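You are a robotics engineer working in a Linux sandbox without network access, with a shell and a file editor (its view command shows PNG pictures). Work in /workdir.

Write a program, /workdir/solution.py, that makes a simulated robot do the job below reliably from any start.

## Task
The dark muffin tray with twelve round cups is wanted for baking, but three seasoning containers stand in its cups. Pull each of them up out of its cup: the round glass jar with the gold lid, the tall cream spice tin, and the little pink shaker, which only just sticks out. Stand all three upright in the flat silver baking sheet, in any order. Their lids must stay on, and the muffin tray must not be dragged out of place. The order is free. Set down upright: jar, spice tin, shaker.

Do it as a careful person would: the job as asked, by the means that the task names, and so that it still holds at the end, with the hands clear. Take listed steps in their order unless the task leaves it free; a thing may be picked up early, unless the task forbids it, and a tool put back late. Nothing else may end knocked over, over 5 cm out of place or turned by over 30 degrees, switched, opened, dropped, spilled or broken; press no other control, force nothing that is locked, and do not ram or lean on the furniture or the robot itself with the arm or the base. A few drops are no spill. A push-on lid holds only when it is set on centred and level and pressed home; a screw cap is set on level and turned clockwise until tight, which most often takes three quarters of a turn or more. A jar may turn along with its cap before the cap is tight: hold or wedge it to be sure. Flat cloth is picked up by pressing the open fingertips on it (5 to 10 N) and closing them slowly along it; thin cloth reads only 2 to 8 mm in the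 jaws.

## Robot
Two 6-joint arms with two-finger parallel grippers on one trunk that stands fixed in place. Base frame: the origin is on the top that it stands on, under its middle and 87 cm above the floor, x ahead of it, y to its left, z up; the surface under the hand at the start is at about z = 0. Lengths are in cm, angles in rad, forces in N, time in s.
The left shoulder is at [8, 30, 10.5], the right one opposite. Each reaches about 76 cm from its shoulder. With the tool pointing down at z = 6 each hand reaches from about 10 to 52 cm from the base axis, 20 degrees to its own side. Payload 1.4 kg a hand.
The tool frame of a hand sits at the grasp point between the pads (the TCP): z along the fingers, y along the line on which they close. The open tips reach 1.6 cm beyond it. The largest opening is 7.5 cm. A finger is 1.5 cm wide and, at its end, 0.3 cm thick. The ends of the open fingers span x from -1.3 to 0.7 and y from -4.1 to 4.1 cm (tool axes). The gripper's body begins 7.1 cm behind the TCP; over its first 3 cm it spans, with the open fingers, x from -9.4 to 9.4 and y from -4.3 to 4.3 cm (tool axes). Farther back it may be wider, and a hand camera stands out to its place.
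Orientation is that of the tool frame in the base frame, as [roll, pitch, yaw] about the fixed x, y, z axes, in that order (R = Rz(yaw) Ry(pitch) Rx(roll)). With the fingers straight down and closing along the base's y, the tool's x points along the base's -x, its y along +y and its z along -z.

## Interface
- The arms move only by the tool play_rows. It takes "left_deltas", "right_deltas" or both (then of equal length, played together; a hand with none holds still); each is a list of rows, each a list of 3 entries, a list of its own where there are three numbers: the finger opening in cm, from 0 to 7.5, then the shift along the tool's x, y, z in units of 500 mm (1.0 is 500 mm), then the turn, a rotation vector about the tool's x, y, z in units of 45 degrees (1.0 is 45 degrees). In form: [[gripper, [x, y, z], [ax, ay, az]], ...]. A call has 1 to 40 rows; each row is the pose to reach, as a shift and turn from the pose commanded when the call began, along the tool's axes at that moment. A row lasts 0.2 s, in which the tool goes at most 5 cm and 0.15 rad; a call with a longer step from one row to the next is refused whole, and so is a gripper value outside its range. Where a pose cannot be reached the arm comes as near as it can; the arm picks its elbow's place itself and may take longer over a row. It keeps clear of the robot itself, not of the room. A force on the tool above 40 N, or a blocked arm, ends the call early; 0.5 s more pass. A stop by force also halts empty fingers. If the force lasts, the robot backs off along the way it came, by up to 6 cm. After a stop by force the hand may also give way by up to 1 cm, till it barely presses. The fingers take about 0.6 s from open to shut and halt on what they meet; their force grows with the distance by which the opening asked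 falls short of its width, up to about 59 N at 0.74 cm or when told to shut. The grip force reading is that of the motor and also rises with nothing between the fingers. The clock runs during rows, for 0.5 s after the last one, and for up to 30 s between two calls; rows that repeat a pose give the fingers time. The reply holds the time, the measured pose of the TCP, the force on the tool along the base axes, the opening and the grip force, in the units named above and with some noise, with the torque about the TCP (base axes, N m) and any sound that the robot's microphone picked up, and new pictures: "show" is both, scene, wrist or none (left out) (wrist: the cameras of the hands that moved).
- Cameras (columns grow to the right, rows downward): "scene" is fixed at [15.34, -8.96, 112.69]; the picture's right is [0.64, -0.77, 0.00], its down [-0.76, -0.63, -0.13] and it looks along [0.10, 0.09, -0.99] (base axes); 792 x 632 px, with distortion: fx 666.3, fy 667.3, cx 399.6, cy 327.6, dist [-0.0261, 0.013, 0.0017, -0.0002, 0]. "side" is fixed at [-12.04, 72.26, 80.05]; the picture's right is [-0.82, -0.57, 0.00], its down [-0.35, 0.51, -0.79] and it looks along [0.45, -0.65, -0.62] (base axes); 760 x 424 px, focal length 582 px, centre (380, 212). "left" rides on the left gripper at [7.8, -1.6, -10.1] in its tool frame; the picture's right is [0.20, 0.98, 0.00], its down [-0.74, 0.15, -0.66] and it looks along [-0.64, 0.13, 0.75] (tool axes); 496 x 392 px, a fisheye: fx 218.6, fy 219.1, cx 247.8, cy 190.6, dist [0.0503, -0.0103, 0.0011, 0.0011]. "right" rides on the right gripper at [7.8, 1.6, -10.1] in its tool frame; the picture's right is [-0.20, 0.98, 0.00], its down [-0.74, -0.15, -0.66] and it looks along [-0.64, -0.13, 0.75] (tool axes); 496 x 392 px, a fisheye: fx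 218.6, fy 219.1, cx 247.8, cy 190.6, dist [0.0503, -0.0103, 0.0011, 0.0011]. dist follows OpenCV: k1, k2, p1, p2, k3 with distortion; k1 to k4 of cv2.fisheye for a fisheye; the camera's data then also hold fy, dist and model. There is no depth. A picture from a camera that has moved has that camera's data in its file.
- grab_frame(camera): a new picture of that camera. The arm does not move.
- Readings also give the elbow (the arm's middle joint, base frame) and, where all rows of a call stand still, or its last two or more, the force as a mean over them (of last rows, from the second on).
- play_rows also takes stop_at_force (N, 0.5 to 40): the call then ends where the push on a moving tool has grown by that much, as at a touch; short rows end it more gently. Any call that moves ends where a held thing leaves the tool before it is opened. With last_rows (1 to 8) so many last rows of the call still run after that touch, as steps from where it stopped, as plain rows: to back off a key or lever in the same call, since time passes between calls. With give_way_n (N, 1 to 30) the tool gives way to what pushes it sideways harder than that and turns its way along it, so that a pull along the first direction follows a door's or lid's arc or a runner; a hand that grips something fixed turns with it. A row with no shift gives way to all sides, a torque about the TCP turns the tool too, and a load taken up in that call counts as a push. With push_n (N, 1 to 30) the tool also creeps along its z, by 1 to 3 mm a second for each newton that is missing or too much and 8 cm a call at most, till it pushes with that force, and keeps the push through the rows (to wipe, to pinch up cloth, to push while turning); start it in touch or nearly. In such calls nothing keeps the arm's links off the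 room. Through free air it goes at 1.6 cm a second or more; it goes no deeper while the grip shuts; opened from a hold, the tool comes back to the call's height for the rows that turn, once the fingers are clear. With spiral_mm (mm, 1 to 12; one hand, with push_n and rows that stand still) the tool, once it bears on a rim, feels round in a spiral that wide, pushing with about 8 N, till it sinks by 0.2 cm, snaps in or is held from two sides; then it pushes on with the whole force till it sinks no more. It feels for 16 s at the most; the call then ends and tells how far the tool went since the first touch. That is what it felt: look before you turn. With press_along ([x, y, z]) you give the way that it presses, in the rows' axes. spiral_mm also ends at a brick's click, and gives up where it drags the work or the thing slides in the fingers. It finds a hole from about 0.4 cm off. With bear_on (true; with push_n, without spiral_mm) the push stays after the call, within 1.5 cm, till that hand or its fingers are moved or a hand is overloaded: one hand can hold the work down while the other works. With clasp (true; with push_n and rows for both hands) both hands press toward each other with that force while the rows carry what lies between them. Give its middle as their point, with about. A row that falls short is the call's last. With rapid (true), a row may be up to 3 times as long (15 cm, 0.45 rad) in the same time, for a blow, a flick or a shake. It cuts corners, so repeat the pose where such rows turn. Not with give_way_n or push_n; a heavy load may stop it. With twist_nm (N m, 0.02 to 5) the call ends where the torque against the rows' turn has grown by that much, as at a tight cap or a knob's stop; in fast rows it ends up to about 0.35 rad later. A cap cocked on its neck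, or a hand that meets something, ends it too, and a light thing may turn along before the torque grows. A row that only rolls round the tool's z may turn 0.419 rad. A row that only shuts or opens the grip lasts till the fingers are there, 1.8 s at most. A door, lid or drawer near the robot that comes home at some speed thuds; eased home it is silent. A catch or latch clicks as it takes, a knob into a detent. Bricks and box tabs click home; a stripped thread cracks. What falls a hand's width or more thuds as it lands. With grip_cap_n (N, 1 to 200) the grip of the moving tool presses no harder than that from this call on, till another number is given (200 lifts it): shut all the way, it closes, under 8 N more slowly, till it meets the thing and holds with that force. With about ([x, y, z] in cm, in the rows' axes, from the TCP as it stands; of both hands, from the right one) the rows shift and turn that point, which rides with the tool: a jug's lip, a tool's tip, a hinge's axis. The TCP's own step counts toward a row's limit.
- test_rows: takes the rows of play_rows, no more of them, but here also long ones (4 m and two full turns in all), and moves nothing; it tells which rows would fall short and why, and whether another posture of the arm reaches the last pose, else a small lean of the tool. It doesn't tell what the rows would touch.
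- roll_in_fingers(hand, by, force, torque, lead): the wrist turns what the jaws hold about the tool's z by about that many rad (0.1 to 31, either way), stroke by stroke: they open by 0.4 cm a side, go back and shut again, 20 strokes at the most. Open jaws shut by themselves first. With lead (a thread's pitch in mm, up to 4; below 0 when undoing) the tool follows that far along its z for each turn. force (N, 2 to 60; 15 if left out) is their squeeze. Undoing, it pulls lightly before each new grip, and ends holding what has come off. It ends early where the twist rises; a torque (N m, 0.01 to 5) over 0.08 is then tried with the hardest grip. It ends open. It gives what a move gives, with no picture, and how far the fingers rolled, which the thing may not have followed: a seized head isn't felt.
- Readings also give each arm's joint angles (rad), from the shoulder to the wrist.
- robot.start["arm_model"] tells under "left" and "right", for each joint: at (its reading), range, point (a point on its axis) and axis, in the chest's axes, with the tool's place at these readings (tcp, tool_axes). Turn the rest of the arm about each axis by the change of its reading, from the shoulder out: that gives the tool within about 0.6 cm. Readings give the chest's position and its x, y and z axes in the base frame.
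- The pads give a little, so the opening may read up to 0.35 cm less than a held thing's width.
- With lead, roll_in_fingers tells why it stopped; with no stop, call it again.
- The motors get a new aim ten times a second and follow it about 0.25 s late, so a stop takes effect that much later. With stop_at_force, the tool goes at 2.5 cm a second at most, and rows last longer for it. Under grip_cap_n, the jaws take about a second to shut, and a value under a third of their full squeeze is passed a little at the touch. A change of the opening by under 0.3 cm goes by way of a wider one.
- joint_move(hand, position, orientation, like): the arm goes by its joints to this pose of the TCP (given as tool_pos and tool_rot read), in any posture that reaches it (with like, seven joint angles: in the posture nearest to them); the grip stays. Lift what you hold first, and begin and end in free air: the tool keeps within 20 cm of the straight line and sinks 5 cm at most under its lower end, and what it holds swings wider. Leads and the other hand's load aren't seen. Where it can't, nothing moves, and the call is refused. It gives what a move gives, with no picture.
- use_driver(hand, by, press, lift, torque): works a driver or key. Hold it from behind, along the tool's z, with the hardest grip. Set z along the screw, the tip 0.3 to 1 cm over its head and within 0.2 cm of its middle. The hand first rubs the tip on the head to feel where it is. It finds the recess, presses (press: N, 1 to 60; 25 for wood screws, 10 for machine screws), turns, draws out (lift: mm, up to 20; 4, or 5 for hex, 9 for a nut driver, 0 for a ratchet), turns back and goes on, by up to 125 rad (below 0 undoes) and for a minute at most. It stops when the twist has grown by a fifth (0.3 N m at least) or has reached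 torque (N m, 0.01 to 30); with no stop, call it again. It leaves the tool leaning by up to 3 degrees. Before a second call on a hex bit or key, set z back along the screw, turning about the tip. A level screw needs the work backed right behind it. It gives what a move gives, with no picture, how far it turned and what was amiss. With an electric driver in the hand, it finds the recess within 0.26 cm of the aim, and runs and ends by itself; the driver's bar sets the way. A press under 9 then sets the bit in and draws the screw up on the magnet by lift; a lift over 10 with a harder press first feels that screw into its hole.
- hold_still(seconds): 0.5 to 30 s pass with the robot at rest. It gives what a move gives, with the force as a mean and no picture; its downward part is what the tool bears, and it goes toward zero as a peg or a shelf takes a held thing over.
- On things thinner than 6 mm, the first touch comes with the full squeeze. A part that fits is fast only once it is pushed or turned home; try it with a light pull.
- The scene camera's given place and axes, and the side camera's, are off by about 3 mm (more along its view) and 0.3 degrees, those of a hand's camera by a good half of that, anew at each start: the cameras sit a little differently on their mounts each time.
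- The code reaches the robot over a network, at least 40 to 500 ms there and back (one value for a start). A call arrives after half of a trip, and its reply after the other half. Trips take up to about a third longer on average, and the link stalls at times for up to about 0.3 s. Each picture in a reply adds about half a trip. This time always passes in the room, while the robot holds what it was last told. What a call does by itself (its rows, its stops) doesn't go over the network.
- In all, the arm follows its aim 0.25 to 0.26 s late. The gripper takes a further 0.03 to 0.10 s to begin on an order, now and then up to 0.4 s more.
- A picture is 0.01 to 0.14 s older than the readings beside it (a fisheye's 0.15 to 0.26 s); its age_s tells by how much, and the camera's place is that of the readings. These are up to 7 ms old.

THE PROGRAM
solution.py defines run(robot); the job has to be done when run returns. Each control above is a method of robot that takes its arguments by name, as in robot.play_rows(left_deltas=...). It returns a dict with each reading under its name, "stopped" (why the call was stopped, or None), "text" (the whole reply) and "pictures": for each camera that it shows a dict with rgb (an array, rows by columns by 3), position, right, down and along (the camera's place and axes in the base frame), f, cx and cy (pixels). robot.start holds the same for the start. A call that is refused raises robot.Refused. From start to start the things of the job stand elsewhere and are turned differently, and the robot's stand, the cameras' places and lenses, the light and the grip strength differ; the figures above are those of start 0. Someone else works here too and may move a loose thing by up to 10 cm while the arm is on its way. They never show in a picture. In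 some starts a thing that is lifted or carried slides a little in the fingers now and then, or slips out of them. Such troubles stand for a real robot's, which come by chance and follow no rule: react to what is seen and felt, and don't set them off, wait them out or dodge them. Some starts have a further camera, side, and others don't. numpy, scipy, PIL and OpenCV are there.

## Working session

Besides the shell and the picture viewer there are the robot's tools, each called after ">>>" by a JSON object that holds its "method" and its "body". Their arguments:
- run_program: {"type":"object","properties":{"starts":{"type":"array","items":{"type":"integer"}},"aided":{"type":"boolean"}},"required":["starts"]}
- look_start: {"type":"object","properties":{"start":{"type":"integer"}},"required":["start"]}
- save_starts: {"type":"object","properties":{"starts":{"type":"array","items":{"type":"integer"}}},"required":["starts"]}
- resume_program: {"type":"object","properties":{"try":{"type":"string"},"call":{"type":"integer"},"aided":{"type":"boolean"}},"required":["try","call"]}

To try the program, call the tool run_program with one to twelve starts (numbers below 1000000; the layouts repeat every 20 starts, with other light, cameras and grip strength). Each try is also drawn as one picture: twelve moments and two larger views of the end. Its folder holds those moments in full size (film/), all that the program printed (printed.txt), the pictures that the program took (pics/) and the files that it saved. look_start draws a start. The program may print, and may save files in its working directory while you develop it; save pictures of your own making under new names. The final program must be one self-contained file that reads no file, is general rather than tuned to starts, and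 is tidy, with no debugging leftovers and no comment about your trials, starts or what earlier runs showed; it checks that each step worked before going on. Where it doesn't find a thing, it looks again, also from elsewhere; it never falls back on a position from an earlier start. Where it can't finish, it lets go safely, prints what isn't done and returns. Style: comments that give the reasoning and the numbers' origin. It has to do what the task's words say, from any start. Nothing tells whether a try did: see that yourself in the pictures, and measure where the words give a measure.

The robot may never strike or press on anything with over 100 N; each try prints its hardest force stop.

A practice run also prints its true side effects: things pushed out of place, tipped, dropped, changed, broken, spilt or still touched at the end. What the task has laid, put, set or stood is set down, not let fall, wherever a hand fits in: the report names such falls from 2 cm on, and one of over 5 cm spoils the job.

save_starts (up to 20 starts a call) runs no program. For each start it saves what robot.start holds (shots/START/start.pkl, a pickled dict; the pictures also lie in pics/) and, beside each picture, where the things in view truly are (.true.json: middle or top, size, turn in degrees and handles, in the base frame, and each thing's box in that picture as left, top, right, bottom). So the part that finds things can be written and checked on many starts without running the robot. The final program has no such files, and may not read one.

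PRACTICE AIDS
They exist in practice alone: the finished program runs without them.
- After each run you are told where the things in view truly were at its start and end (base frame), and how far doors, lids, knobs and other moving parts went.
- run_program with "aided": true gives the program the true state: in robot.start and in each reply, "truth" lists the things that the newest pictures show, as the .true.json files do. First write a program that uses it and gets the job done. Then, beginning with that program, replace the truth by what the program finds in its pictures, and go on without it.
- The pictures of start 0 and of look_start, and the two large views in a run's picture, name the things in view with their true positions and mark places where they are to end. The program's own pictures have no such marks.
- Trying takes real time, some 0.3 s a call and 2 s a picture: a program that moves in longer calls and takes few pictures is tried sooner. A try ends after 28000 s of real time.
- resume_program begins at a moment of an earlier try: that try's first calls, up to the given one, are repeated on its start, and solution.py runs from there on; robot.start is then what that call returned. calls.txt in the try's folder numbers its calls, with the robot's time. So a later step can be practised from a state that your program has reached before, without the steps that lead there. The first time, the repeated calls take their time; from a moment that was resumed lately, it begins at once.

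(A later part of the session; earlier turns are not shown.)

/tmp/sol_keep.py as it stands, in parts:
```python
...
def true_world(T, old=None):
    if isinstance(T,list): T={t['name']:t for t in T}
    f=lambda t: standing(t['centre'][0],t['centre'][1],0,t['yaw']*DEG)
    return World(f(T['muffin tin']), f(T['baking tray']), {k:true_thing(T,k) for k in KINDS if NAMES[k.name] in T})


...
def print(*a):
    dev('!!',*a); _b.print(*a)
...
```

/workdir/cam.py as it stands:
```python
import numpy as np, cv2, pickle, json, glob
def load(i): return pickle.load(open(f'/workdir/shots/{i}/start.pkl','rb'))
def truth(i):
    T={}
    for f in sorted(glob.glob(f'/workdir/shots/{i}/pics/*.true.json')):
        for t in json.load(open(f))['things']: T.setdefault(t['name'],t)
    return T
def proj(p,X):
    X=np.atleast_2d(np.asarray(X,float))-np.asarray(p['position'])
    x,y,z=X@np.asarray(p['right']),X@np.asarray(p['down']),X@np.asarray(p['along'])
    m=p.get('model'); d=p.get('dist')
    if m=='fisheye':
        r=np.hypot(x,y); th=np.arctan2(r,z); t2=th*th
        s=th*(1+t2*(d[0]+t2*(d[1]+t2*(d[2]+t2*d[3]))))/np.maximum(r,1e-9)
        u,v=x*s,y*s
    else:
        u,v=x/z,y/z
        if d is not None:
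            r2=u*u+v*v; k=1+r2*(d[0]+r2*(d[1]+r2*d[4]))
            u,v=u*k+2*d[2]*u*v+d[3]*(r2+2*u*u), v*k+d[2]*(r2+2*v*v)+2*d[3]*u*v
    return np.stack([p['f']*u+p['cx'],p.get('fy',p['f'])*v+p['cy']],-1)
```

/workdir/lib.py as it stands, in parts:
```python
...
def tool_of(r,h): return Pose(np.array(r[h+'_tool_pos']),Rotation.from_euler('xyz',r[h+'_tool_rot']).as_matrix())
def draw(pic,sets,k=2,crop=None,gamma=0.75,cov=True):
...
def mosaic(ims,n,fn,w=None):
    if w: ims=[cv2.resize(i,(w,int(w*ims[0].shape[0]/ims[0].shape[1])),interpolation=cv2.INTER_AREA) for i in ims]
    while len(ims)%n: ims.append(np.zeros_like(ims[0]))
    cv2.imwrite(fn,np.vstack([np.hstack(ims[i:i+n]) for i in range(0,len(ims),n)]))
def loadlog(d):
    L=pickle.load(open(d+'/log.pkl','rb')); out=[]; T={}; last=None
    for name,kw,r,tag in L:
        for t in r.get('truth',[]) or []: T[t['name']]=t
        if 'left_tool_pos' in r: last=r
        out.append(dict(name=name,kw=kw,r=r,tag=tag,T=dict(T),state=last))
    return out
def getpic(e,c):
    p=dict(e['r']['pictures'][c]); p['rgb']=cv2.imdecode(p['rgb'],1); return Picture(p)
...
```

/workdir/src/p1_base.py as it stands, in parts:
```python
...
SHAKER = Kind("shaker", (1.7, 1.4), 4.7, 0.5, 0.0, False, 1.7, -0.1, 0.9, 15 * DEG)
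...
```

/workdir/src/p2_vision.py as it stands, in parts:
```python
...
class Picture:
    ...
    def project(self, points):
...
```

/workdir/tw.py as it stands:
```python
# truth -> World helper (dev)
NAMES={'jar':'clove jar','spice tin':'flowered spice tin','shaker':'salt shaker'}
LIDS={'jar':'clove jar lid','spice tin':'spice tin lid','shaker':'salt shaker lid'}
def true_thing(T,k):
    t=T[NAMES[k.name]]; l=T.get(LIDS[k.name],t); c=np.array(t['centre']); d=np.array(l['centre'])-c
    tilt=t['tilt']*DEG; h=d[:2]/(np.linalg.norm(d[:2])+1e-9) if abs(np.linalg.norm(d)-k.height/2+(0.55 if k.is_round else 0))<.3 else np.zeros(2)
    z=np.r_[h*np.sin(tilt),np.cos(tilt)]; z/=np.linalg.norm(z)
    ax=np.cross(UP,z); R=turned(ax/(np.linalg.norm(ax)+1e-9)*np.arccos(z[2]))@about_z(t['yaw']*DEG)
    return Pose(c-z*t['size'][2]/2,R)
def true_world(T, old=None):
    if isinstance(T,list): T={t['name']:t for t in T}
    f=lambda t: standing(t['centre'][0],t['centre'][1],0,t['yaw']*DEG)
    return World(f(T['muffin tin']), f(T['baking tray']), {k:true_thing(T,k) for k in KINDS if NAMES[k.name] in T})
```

```bash
cd /workdir && grep -n -B16 -A10 'was stopped' runs/025_start135/detail.txt | cut -c1-190 | head -70
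```

```text
97- 67 survey look 0.76 [-0.15  0.08 -0.03] [ 0.  -0.1  0.2]
98- 67 survey close shaker q 0.24 [34.7  5.   2.2] TRUE d[-0.1  0.1  0.1] ang 2 (tilt 89)
99- 67 survey tray [ 29.3 -28.5] sheet [31.9 21.4] 63
100- 67 survey    jar  [ 21.  -24.5   3.1] tilt 1 TRUE d[0.1 0.  0.1] ang 1 (tilt 2)
101- 67 survey    spice tin  [25.2 13.   0.4] tilt 0 TRUE d[-0.2  0.1 -0. ] ang 0 (tilt 0)
102- 67 survey    shaker  [34.7  5.   2.2] tilt 90 TRUE d[-0.1  0.1  0.1] ang 2 (tilt 89)
103- 67 survey == shaker left lean 50 w 2.8 
104- 68 pre    l t261 [34.7 15.1  9.5] err [-0.12  0.21 -0.1 ] 0.9 F [3.1, 0.4, -0.6] op 3.7 g 0.0  
105- 70 pre    look 0.76 [-0.45  0.14  0.18] [ 0.1 -0.1  0.5]
106- 70 pre    thing q 0.13 TRUE d[-0.1 -0.   0. ] ang 2 (tilt 89)
107- 71 mid    l t267 [34.8 10.8  7.3] err [ 0.07 -0.18  0.38] 0.8 F [2.7, 0.3, 0.0] op 3.7 g 0.1  
108- 72 mid    look 0.92 [ 0.04 -0.11  0.16] [-0.1 -0.3 -0.1]
109- 72 mid    thing q 0.14 TRUE d[-0.  -0.2  0.1] ang 0 (tilt 89)
110- 73 in     l t270 [35.1  8.   4.2] err [0.24 0.38 0.34] 1.0 F [-5.6, 7.8, 18.4] op 3.65 g 0.1  
111- 74 in     l t272 [35.5  6.6  4.1] err [ 0.67 -0.24  0.81] 2.2 F [-8.2, 13.4, 29.6] op 3.64 g 0.1  
112- 75 grip   l t273 [35.8  6.5  4.7] err [ 0.3  -0.08  0.63] 1.5 F [-2.9, 3.9, 10.7] op 3.07 g 0.0 stopped in row 1 (left hand): the force on the tool passed its limit at 40 N (the reading
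113: 75 grip   !! Trouble: the left hand was stopped: stopped in row 1 (left hand): the force on the tool passed its limit at 40 N (the readings are from after the stop); the commanded pose 
114- 76 back   l t275 [35.9  6.5  4.8] err [ 0.08 -0.02  0.01] 0.3 F [-1.6, 1.8, 9.4] op 3.66 g 0.0  
115- 77 back   l t278 [35.3 14.5  9.9] err [-0.22 -0.01 -0.76] 2.4 F [-0.8, -1.1, -0.8] op 3.67 g 0.0  
116- 78 survey l t284 [11.1 57.5 22.3] err [ 0.18 -0.08 -0.66] 1.5 F [0.2, -1.1, -2.1] op 3.67 g 0.1  
117- 79 survey quick jar q 0.59 [ 21.  -24.5   3.1] TRUE d[0.1 0.  0.1] ang 1 (tilt 2)
118- 79 survey quick spice tin q 0.22 [25.9 11.7  0.4] TRUE d[-0.1  0.  -0. ] ang 0 (tilt 0)
119- 79 survey quick shaker q 0.02 [36.   3.1  2.5] TRUE d[-0.1 -0.4  0.2] ang 5 (tilt 89)
120- 80 survey l t298 [25.1 12.9 22.8] err [-0.32  0.29 -0.21] 0.7 F [2.7, -0.3, 2.0] op 3.67 g 0.1  
121- 81 survey look 0.77 [-0.16  0.03 -0.03] [ 0.1 -0.2  0.1]
122- 81 survey close shaker q 0.15 [35.7  3.4  2.1] TRUE d[-0.1  0.   0. ] ang 4 (tilt 89)
123- 81 survey tray [ 29.3 -28.5] sheet [32.7 20. ] 62
124- 81 survey    jar  [ 21.  -24.5   3.1] tilt 1 TRUE d[0.1 0.  0.1] ang 1 (tilt 2)
125- 81 survey    spice tin  [25.9 11.7  0.4] tilt 0 TRUE d[-0.1  0.  -0. ] ang 0 (tilt 0)
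126- 81 survey    shaker  [35.7  3.4  2.1] tilt 89 TRUE d[-0.1  0.   0. ] ang 4 (tilt 89)
127- 81 survey == shaker left lean 49 w 2.8 
128- 82 pre    l t315 [35.9 13.   9.6] err [-0.05 -0.06 -0.09] 0.6 F [0.9, -0.6, 0.8] op 3.67 g 0.1  
129- 84 pre    look 0.94 [ 0.05 -0.09  0.1 ] [-0.1 -0.5 -0.2]
130- 84 pre    thing q 0.18 TRUE d[-0.1 -0.2  0.1] ang 1 (tilt 89)
131- 85 mid    l t320 [35.9  9.6  6.8] err [ 0.09 -0.05  0.09] 0.6 F [-0.2, 0.7, 1.5] op 3.67 g 0.1  
132- 86 mid    look 0.86 [0.05 0.07 0.  ] [ 0.2 -0.  -0.2]
133- 86 mid    thing q 0.22 TRUE d[ 0.  -0.3  0.2] ang 2 (tilt 89)
134- 87 in     l t324 [36.2  6.2  4.7] err [0.31 0.1  0.68] 1.2 F [-4.9, 9.2, 17.7] op 3.63 g 0.0  
135- 88 in     l t326 [36.2  5.2  4.5] err [ 0.36 -0.07  1.15] 2.5 F [-9.6, 12.8, 29.3] op 3.62 g 0.1  
136- 89 grip   l t327 [36.4  5.1  5.3] err [ 0.19 -0.11  0.7 ] 1.5 F [-5.0, 3.7, 10.9] op 2.96 g 0.1 stopped in row 1 (left hand): the force on the tool passed its limit at 40 N (the reading
137: 89 grip   !! Trouble: the left hand was stopped: stopped in row 1 (left hand): the force on the tool passed its limit at 40 N (the readings are from after the stop); the commanded pose 
138- 90 back   l t329 [36.3  5.1  5.3] err [-0.11 -0.02  0.03] 0.3 F [-4.8, 3.1, 8.4] op 3.64 g 0.0  
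139- 91 back   l t332 [36.1 13.3 10. ] err [-0.04 -0.09 -0.8 ] 1.9 F [-1.1, -1.2, -2.4] op 3.67 g 0.0  
140- 91 press  !! Trouble: the lid of the shaker can't be pressed.
141- 92 survey l t339 [11.  57.6 22.7] err [ 0.11  0.01 -0.26] 1.2 F [-0.4, -0.5, -1.4] op 3.67 g 0.1  
142- 93 survey quick jar q 0.58 [ 21.  -24.5   3.1] TRUE d[0.1 0.  0.1] ang 1 (tilt 2)
143- 93 survey quick spice tin q 0.28 [26.1 10.9  0.4] TRUE d[-0.2  0.  -0. ] ang 0 (tilt 0)
144- 93 survey quick shaker q -0.11 [36.9  6.6  2.4] TRUE d[ 0.4 -0.3  0.6] ang 170 (tilt 89)
145- 94 survey l t351 [28.  16.3 22.5] err [ 0.05  0.28 -0.47] 0.5 F [0.3, -0.1, 0.0] op 3.67 g 0.0  
146- 95 survey look 0.75 [-0.1  -0.08  0.02] [-0.1 -0.2  0.2]
147- 95 survey close shaker q 0.16 [36.4  7.   2.2] TRUE d[-0.1  0.1  0. ] ang 177 (tilt 89)
```

```bash
cd /workdir && export OMP_NUM_THREADS=1; cat lib.py | head -70; ls runs/025_start135/ runs/025_start135/film | head -40; ls runs/025_start135/pics | sed -n 1,80p | tr '\n' ' '
```

```text
import time,sys,glob,os
from cam import *
for _f in sorted(glob.glob('/workdir/src/p*.py')): exec(compile(open(_f).read(),_f,'exec'))
exec(open('/workdir/tw.py').read())
def tool_of(r,h): return Pose(np.array(r[h+'_tool_pos']),Rotation.from_euler('xyz',r[h+'_tool_rot']).as_matrix())
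def draw(pic,sets,k=2,crop=None,gamma=0.75,cov=True):
    im=np.clip(255*(pic.rgb[:,:,::-1]/255.)**gamma,0,255).astype(np.uint8)
    im=cv2.resize(im,None,fx=k,fy=k,interpolation=cv2.INTER_CUBIC)
    if cov:
        cs,_=cv2.findContours(cv2.resize(pic.covered,None,fx=k,fy=k,interpolation=cv2.INTER_NEAREST),cv2.RETR_LIST,cv2.CHAIN_APPROX_SIMPLE); cv2.drawContours(im,cs,-1,(255,128,0),1)
    for P,col in sets:
        if P.ndim==3: P=P[:,0]
        for u,v in pic.project(P):
            if abs(u)<3000 and abs(v)<3000: cv2.circle(im,(int(round(((u+.5)*k-.5)*8)),int(round(((v+.5)*k-.5)*8))),8,col,-1,cv2.LINE_AA,3)
    return im
def mosaic(ims,n,fn,w=None):
    if w: ims=[cv2.resize(i,(w,int(w*ims[0].shape[0]/ims[0].shape[1])),interpolation=cv2.INTER_AREA) for i in ims]
    while len(ims)%n: ims.append(np.zeros_like(ims[0]))
    cv2.imwrite(fn,np.vstack([np.hstack(ims[i:i+n]) for i in range(0,len(ims),n)]))
def loadlog(d):
    L=pickle.load(open(d+'/log.pkl','rb')); out=[]; T={}; last=None
    for name,kw,r,tag in L:
        for t in r.get('truth',[]) or []: T[t['name']]=t
        if 'left_tool_pos' in r: last=r
        out.append(dict(name=name,kw=kw,r=r,tag=tag,T=dict(T),state=last))
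    return out
def getpic(e,c):
    p=dict(e['r']['pictures'][c]); p['rgb']=cv2.imdecode(p['rgb'],1); return Picture(p)
def dev(*a): pass
dev_tag=dev_step=dev
def dev_error(*a): return ''
class Replay:
    """feeds logged pictures to Hand objects"""
    def __init__(s,L): s.L=L; s.start=L[0]['r']; s.i=0; s.hands={h:Hand(s,h) for h in ('left','right')}
    def at(s,i):
        s.i=i
        for h in s.hands.values(): h.reply=s.L[i]['state']
        return s
    def grab_frame(s,camera):
        p=dict(s.L[s.i]['r']['pictures'][camera]); p['rgb']=cv2.imdecode(p['rgb'],1); return {'pictures':{camera:p}}
    def scene(s):
        p=Picture(s.grab_frame('scene')['pictures']['scene'])
        for h in s.hands.values(): cover_arm(p,h.arm,h.pose)
        return p
def seen_world(pic,T):
    """truth moved into the scene camera's frame"""
    tw=true_world(T); tr=find_flat([pic],TRAY_OUTLINE,tw.tray); M=tr@tw.tray.inverse()
    return M,World(tr,M@tw.sheet,{k:M@p for k,p in tw.things.items()})
def moved_world(M,T):
    tw=true_world(T); return World(M@tw.tray,M@tw.sheet,{k:M@p for k,p in tw.things.items()})
KN={k.name:k for k in KINDS}
def scenes(pattern='*',part=None):
    fs=sorted(glob.glob('/workdir/ds/%s.pkl'%pattern))
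    for f in (fs if part is None else fs[part::2]):
        first=None
        for c in pickle.load(open(f,'rb')):
            p=dict(c['data']); p['rgb']=cv2.imdecode(p['rgb'],1); pic=Picture(p); pic.covered=cv2.imdecode(c['covered'],0)
            pic.earlier=first; first=first or pic
            yield c['name'],pic,World(c['tray'],c['sheet'],{KN[n]:q for n,q in c['things'].items()}),[KN[n] for n in c['seen']]
def perr(k,p,t):
    """distance, tilt error, yaw error"""
    if not p: return 99,99,99
    x=0 if k.is_round else np.arccos(min(1,abs(p.axes[:,0]@t.axes[:,0])))/DEG
    return np.linalg.norm(middle_of(k,p).at-middle_of(k,t).at),np.arccos(np.clip(p.axes[:,2]@t.axes[:,2],-1,1))/DEG,x
def helds(pattern='*'):
    for f in sorted(glob.glob('/workdir/dh/%s.pkl'%pattern)):
        for c in pickle.load(open(f,'rb')): yield c
def held_pic(c):
    p=dict(c['data']); p['rgb']=cv2.imdecode(p['rgb'],1); pic=Picture(p); pic.covered=cv2.imdecode(c['covered'],0); pic.pose=c['pose']
    return pic,KN[c['k']],World(c['tray'],c['sheet'],{KN[n]:q for n,q in c['things'].items()})
runs/025_start135/:
calls.txt
detail.txt
film
film.png
log.pkl
pics
printed.txt
solution.py

runs/025_start135/film:
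00_0s.png
01_40s.png
02_86s.png
03_143s.png
04_185s.png
05_244s.png
06_339s.png
07_441s.png
08_522s.png
09_586s.png
10_647s.png
11_713s.png
000_left.json 000_left.png 000_right.json 000_right.png 000_scene.json 000_scene.png 000_side.json 000_side.png 005_scene.json 005_scene.png 008_left.json 008_left.png 013_right.json 013_right.png 016_scene.json 016_scene.png 017_right.json 017_right.png 020_right.json 020_right.png 026_right.json 026_right.png 035_scene.json 035_scene.png 038_left.json 038_left.png 043_scene.json 043_scene.png 044_right.json 044_right.png 046_right.json 046_right.png 052_right.json 052_right.png 055_right.json 055_right.png 056_scene.json 056_scene.png 061_right.json 061_right.png 067_scene.json 067_scene.png 070_scene.json 070_scene.png 071_right.json 071_right.png 073_right.json 073_right.png 079_right.json 079_right.png 086_scene.json 086_scene.png 089_left.json 089_left.png 092_scene.json 092_scene.png 093_left.json 093_left.png 095_left.json 095_left.png 103_scene.json 103_scene.png 105_left.json 105_left.png 108_scene.json 108_scene.png 109_left.json 109_left.png 111_left.json 111_left.png 119_scene.json 119_scene.png 121_left.json 121_left.png 126_scene.json 126_scene.png 127_right.json 127_right.png 130_scene.json 130_scene.png 
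```

```bash
cd /workdir && export OMP_NUM_THREADS=1; cat > t_z.py <<'E'
from lib import *
ims=[]
for d,ii in (('runs/025_start135',(72,86)),('runs/025_start134',(120,))):
    L=loadlog(d)
    for i in ii:
        c=list(L[i]['r']['pictures'])[0]
        ims.append(draw(getpic(L[i],c),[],k=1.3,cov=False))
L=loadlog('runs/025_start135')
p=getpic(L[69],'scene'); u,v=p.project(np.array([34.7,8,2.])).astype(int)
ims.append(cv2.resize(p.rgb[max(v-98,0):v+98,max(u-124,0):u+124,::-1],ims[0].shape[1::-1],interpolation=cv2.INTER_CUBIC))
mosaic(ims,2,'v/z1.png')
E
python3 t_z.py
```

```text
(no output)
```

View /workdir/v/z1.png

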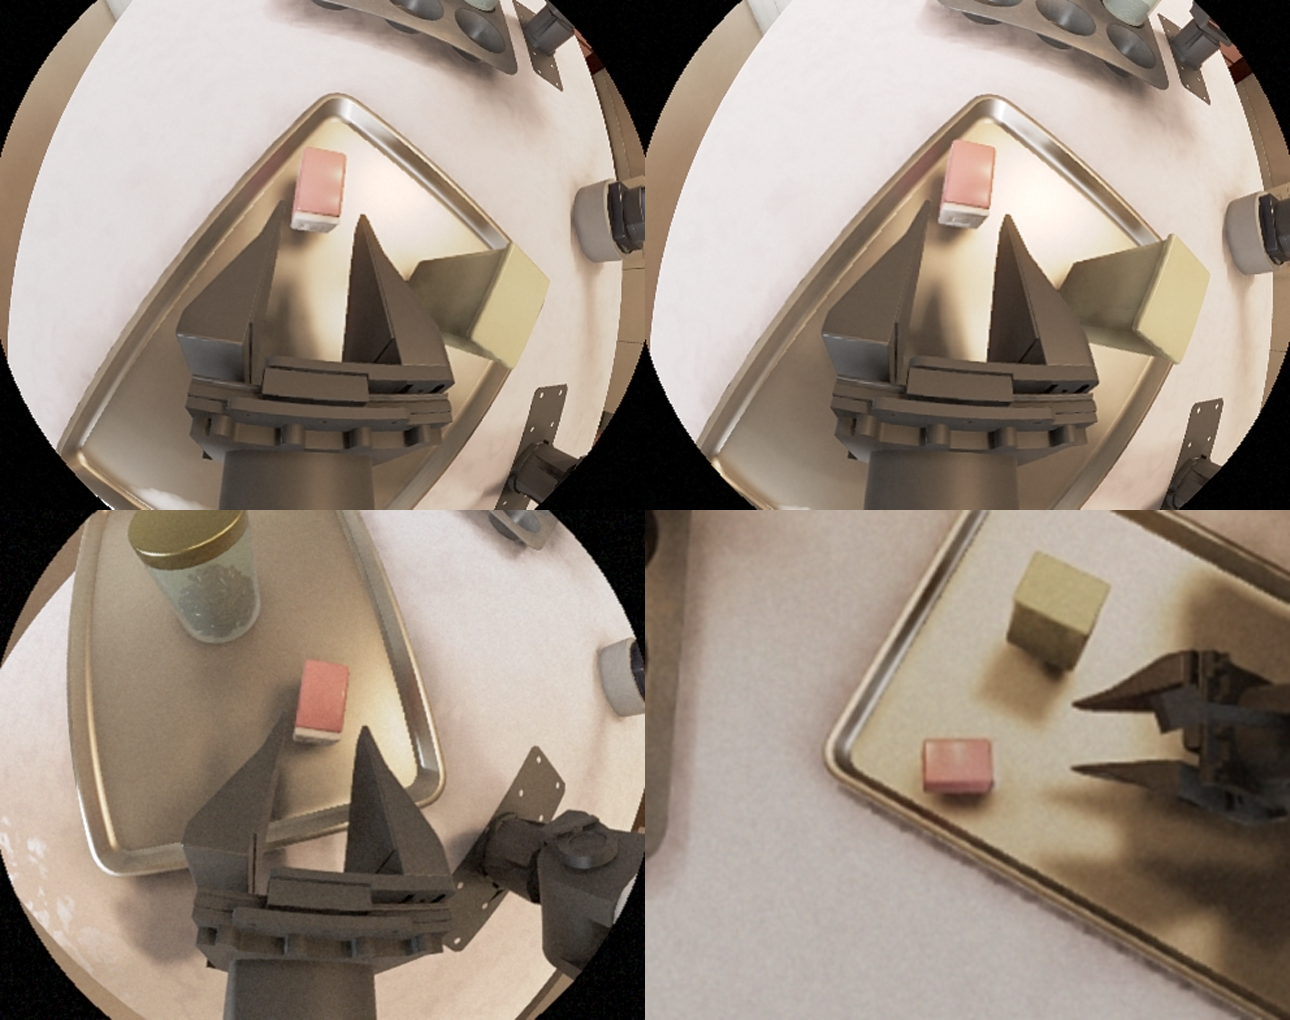

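```bash
cd /workdir && export OMP_NUM_THREADS=1; cat > t_z2.py <<'E'
from lib import *
np.set_printoptions(suppress=True,precision=2)
for d,ii in (('runs/025_start135',(71,73,74,75,76,85,87,88,89)),('runs/025_start134',(119,121,122))):
    L=loadlog(d)
    for i in ii:
        r=L[i]['state']; t=tool_of(r,'left'); F=np.array(r['left_contact_force']); M=np.array(r['left_ft_torque'])*100
        p=np.cross(F,M)/(F@F)
        tw=true_world(L[i]['T']); s=tw.things[SHAKER]
        print(i,t.at,'F',F,'M',M,'pt(tool)',p@t.axes,'dir',F@t.axes/np.linalg.norm(F),'x',t.axes[:,0],'shaker',s.at,s.axes[:,2], r['left_joint angles'])
E
python3 t_z2.py; sed -n 120,140p runs/025_start135/calls.txt | cut -c1-100 | head -3
```

```text
71 [35.79 10.49  6.83] F [2.7 0.3 0. ] M [-10.   2.   1.] pt(tool) [ 1.08  0.03 -0.5 ] dir [-0.02 -0.99 -0.11] x [ 0.06 -0.68  0.73] shaker [35.69  4.5   2.1 ] [-0.04  1.    0.  ] [0.143, 0.243, 0.0, 2.15, 0.632, 0.752, 1.81]
73 [36.12  7.85  3.58] F [-5.6  7.8 18.4] M [213. -44.  82.] pt(tool) [-8.85 -4.06 -5.53] dir [ 0.4   0.31 -0.86] x [ 0.08 -0.66  0.75] shaker [35.87  4.51  2.1 ] [-0.08  1.    0.  ] [0.222, 0.325, 0.0, 2.231, 0.354, 0.742, 1.972]
74 [36.56  6.48  3.4 ] F [-8.2 13.4 29.6] M [355. -57. 117.] pt(tool) [-9.21 -3.44 -5.53] dir [ 0.42  0.27 -0.87] x [ 0.06 -0.63  0.78] shaker [36.47  3.11  2.1 ] [-0.08  1.    0.  ] [0.253, 0.356, 0.0, 2.234, 0.257, 0.719, 2.016]
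75 [36.86  6.4   4.03] F [-2.9  3.9 10.7] M [120.  10.  -7.] pt(tool) [-8.5   0.53 -5.02] dir [ 0.5   0.26 -0.82] x [ 0.05 -0.61  0.79] shaker [36.69  3.    2.1 ] [-0.04  1.    0.  ] [0.25, 0.347, 0.0, 2.234, 0.237, 0.705, 2.023]
76 [36.94  6.38  4.04] F [-1.6  1.8  9.4] M [ 88.   7. -10.] pt(tool) [-6.74  0.51 -5.71] dir [ 0.64  0.18 -0.74] x [ 0.04 -0.61  0.79] shaker [36.69  3.    2.1 ] [-0.04  1.    0.  ] [0.25, 0.347, 0.0, 2.234, 0.232, 0.707, 2.023]
85 [36.89  9.45  6.09] F [-0.2  0.7  1.5] M [ 2.  1. -2.] pt(tool) [-1.1   0.99 -0.34] dir [ 0.42  0.16 -0.89] x [ 0.06 -0.64  0.77] shaker [36.69  3.    2.1 ] [-0.04  1.    0.  ] [0.157, 0.304, 0.0, 2.147, 0.529, 0.702, 1.854]
87 [37.25  6.06  3.96] F [-4.9  9.2 17.7] M [217. -35.  69.] pt(tool) [-9.34 -3.47 -5.14] dir [ 0.39  0.25 -0.88] x [ 0.05 -0.61  0.79] shaker [36.79  2.9   2.1 ] [-0.04  1.    0.  ] [0.257, 0.363, 0.0, 2.211, 0.244, 0.705, 2.03]
88 [37.32  5.12  3.81] F [-9.6 12.8 29.3] M [360. -37. 104.] pt(tool) [-9.09 -2.55 -6.12] dir [ 0.47  0.32 -0.83] x [ 0.05 -0.59  0.81] shaker [36.99  1.9   2.1 ] [-0.04  1.    0.  ] [0.276, 0.394, 0.0, 2.199, 0.206, 0.679, 2.054]
89 [37.51  5.01  4.51] F [-5.   3.7 10.9] M [128. -25.  57.] pt(tool) [-7.79 -3.33 -7.5 ] dir [ 0.53  0.42 -0.74] x [ 0.04 -0.57  0.82] shaker [37.39  1.8   2.1 ] [-0.04  1.    0.  ] [0.274, 0.387, 0.0, 2.197, 0.192, 0.658, 2.061]
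119 [25.03 34.21  7.38] F [ 0.4  3.5 -0.5] M [-1.  6. -4.] pt(tool) [-0.09  0.66 -0.75] dir [-0.65 -0.61 -0.46] x [ 0.37 -0.6   0.71] shaker [27.64 30.24  2.1 ] [-0.54  0.84  0.  ] [-0.983, 0.017, 0.0, 2.389, 1.143, 0.873, 0.988]
121 [26.71 32.07  4.18] F [-10.    6.   22.2] M [259.  50. 102.] pt(tool) [-9.03 -4.95 -4.6 ] dir [ 0.36  0.19 -0.91] x [ 0.35 -0.59  0.73] shaker [28.04 30.04  2.1 ] [-0.54  0.84  0.  ] [-0.866, 0.045, 0.0, 2.525, 0.86, 0.799, 1.134]
122 [26.88 32.06  4.26] F [-8.2  2.6 19. ] M [226.  51.  88.] pt(tool) [-9.15 -4.58 -6.03] dir [ 0.45  0.23 -0.86] x [ 0.34 -0.6   0.72] shaker [28.14 29.94  2.1 ] [-0.54  0.84  0.  ] [-0.859, 0.037, 0.0, 2.527, 0.85, 0.798, 1.141]
120 450.6 s play_rows
121 452.0 s play_rows
122 453.4 s play_rows
```

```bash
cd /workdir && export OMP_NUM_THREADS=1; python3 - <<'E'
import glob,re,numpy as np
R=[]
for d in sum((glob.glob('runs/%s_*'%p) for p in ('016','017','020','024')),[]):
    k=None
    for l in open(d+'/detail.txt'):
        if '==' in l: k=l.split('==')[1].split()[0]
        m=re.match(r'\s*\d+ (in|mid|grip)\s+[lr] .*F \[(.*?)\]',l)
        if m: R.append((float(m[2].split(',')[2]),np.linalg.norm([float(x) for x in m[2].split(',')]).round(1),m[1],k,d[5:]))
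R.sort(reverse=True); print(len(R)); [print(r) for r in R[:10]]
E
sed -n '/^106 survey ==/,/^119/p' runs/025_start133/detail.txt | cut -c1-170; cat t_plan2.py | head -30
```

```text
516
(23.7, np.float64(24.1), 'in', 'jar', '016_start110')
(13.3, np.float64(13.9), 'in', 'jar', '016_start110')
(8.4, np.float64(8.8), 'in', 'jar', '016_start110')
(7.7, np.float64(8.1), 'in', 'jar', '016_start110')
(5.1, np.float64(5.4), 'grip', 'spice', '024_start150')
(4.5, np.float64(4.7), 'grip', 'shaker', '017_start110')
(4.4, np.float64(5.5), 'in', 'jar', '016_start110')
(4.3, np.float64(4.7), 'in', 'shaker', '017_start110')
(4.2, np.float64(5.4), 'grip', 'spice', '016_start102')
(4.2, np.float64(4.5), 'in', 'jar', '016_start110')
106 survey == shaker right lean 10 w 2.8 interim
107 pre    r t363 [36.3 -8.9 12.8] err [-0.27 -0.25  0.01] 0.3 F [-3.5, -3.0, -0.9] op 3.71 g 0.1  
109 pre    look 0.92 [-0.09  0.   -0.12] [ 0.2 -0.   0.1]
109 pre    thing q 0.48 TRUE d[0.1 0.2 0.1] ang 1 (tilt 89)
110 mid    r t368 [37.2 -8.   8.4] err [0.02 0.16 0.08] 0.7 F [-1.4, -0.4, 1.3] op 3.71 g 0.1  
111 mid    look 0.60 [ 0.23 -0.29 -0.24] [-0.8  0.8 -0.3]
111 mid    thing q 0.41 TRUE d[0.  0.3 0.1] ang 1 (tilt 89)
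112 in     r t370 [38.1 -7.7  3.9] err [ 0.14 -0.02 -0.03] 0.7 F [0.0, 0.9, 0.4] op 3.71 g 0.1  
113 in     r t372 [38.  -7.7  2.9] err [-0.11 -0.06 -0.02] 0.4 F [0.2, -0.9, 2.2] op 3.71 g 0.1  
114 grip   r t374 [38.  -7.6  2.9] err [0.02 0.07 0.01] 0.0 F [3.1, 1.3, 3.0] op 2.74 g 56.1  
115 lift   r t376 [38.  -7.6  6.4] err [-0.03  0.05 -0.29] 0.1 F [0.4, -0.3, -1.6] op 2.74 g 56.2  
116 lift   held [-0.6  0.1  1. ] tilt 91 TRUE d[-0.1  0.3  0.2] ang 3 (tilt 89)
116 carry  !! Trouble: there is no way to stand the shaker down.
117 carry  r t378 [38.1 -7.6  3.9] err [ 0.05 -0.05  0.3 ] 0.2 F [2.0, 1.7, 1.6] op 2.74 g 56.2  
118 back   r t380 [38.1 -7.6  3.8] err [ 0.07  0.06 -0.07] 0.2 F [-3.0, -2.6, -0.3] op 3.74 g 0.2  
119 back   r t382 [36.2 -8.2 13.3] err [-0.   -0.02 -0.29] 0.3 F [0.4, -0.8, -1.6] op 3.74 g 0.1  
from lib import *
from multiprocessing import Pool
def one(i):
    s=load(i); w0=true_world(truth(i)); arms=[Linkage(h,s) for h in ('left','right')]; rng=np.random.default_rng(i); o=[]
    for rep in range(3):
        w=w0.with_thing(SHAKER,w0.things[SHAKER]@standing(*rng.normal(size=2)*.15,0,rng.normal()*.04))
        w=w.with_thing(SHAKER,settled(SHAKER,w.things[SHAKER][None],w)[0])
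        P=plan(arms,list(KINDS),w); m=[m for m in P if m.kind is SHAKER]
        if len(P)<3: o.append('only%d'%len(P))
        if m: m=m[0]; o.append('%s%d/%.1f'%(m.arm.side[0],np.arccos(-m.grip.axes[2,2])/DEG+.5,m.grip.backed(-PINCH).at[2]))
    return '%d: '%i+' '.join(o)
with Pool(2) as p: print(' | '.join(p.map(one,range(20))))
```

```bash
cd /workdir && export OMP_NUM_THREADS=1; sed -n '/^132 survey ==/,/^151 /p' runs/025_start131/detail.txt | grep -v 'survey' | cut -c1-170; cat > t_z.py <<'E'
from lib import *
ims=[]
L=loadlog('runs/025_start131')
for i in (134,135):
    c=list(L[i]['r']['pictures'])[0]; p=getpic(L[i],c)
    if c=='scene':
        u,v=p.project(np.array([24,8,2.])).astype(int)
        ims.append(cv2.resize(p.rgb[max(v-98,0):v+98,max(u-124,0):u+124,::-1],(644,510),interpolation=cv2.INTER_CUBIC))
    else: ims.append(cv2.resize(draw(p,[],k=1.3,cov=False),(644,510)))
mosaic(ims,2,'v/z1.png')
E
python3 t_z.py
```

```text
133 pre    l t429 [14.5 12.6  9. ] err [-0.21 -0.07 -0.01] 0.6 F [0.0, -1.7, 1.7] op 3.74 g 0.1  
135 pre    look 0.67 [ 0.46  0.21 -0.29] [ 1.3  0.2 -0.1]
135 pre    thing q -0.03 TRUE d[-0.3  0.   0. ] ang 1 (tilt 89)
135 pre    !! Trouble: the shaker is not where it was.
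141 pre    l t468 [14.4 12.7  9. ] err [-0.18  0.07  0.01] 0.4 F [1.1, -0.7, 1.6] op 3.74 g 0.2  
143 pre    look 0.60 [ 0.09 -0.02 -0.02] [ 0.5 -0.2  0.1]
143 pre    thing q -0.03 TRUE d[-0.3 -0.   0.1] ang 1 (tilt 89)
143 pre    !! Trouble: the shaker is not where it was.
149 pre    l t509 [14.3 12.6  9.1] err [-0.29 -0.06 -0.02] 0.7 F [1.6, 0.5, 1.2] op 3.74 g 0.0  
151 pre    look 0.68 [ 0.47  0.18 -0.27] [0.9 0.1 0.2]
```

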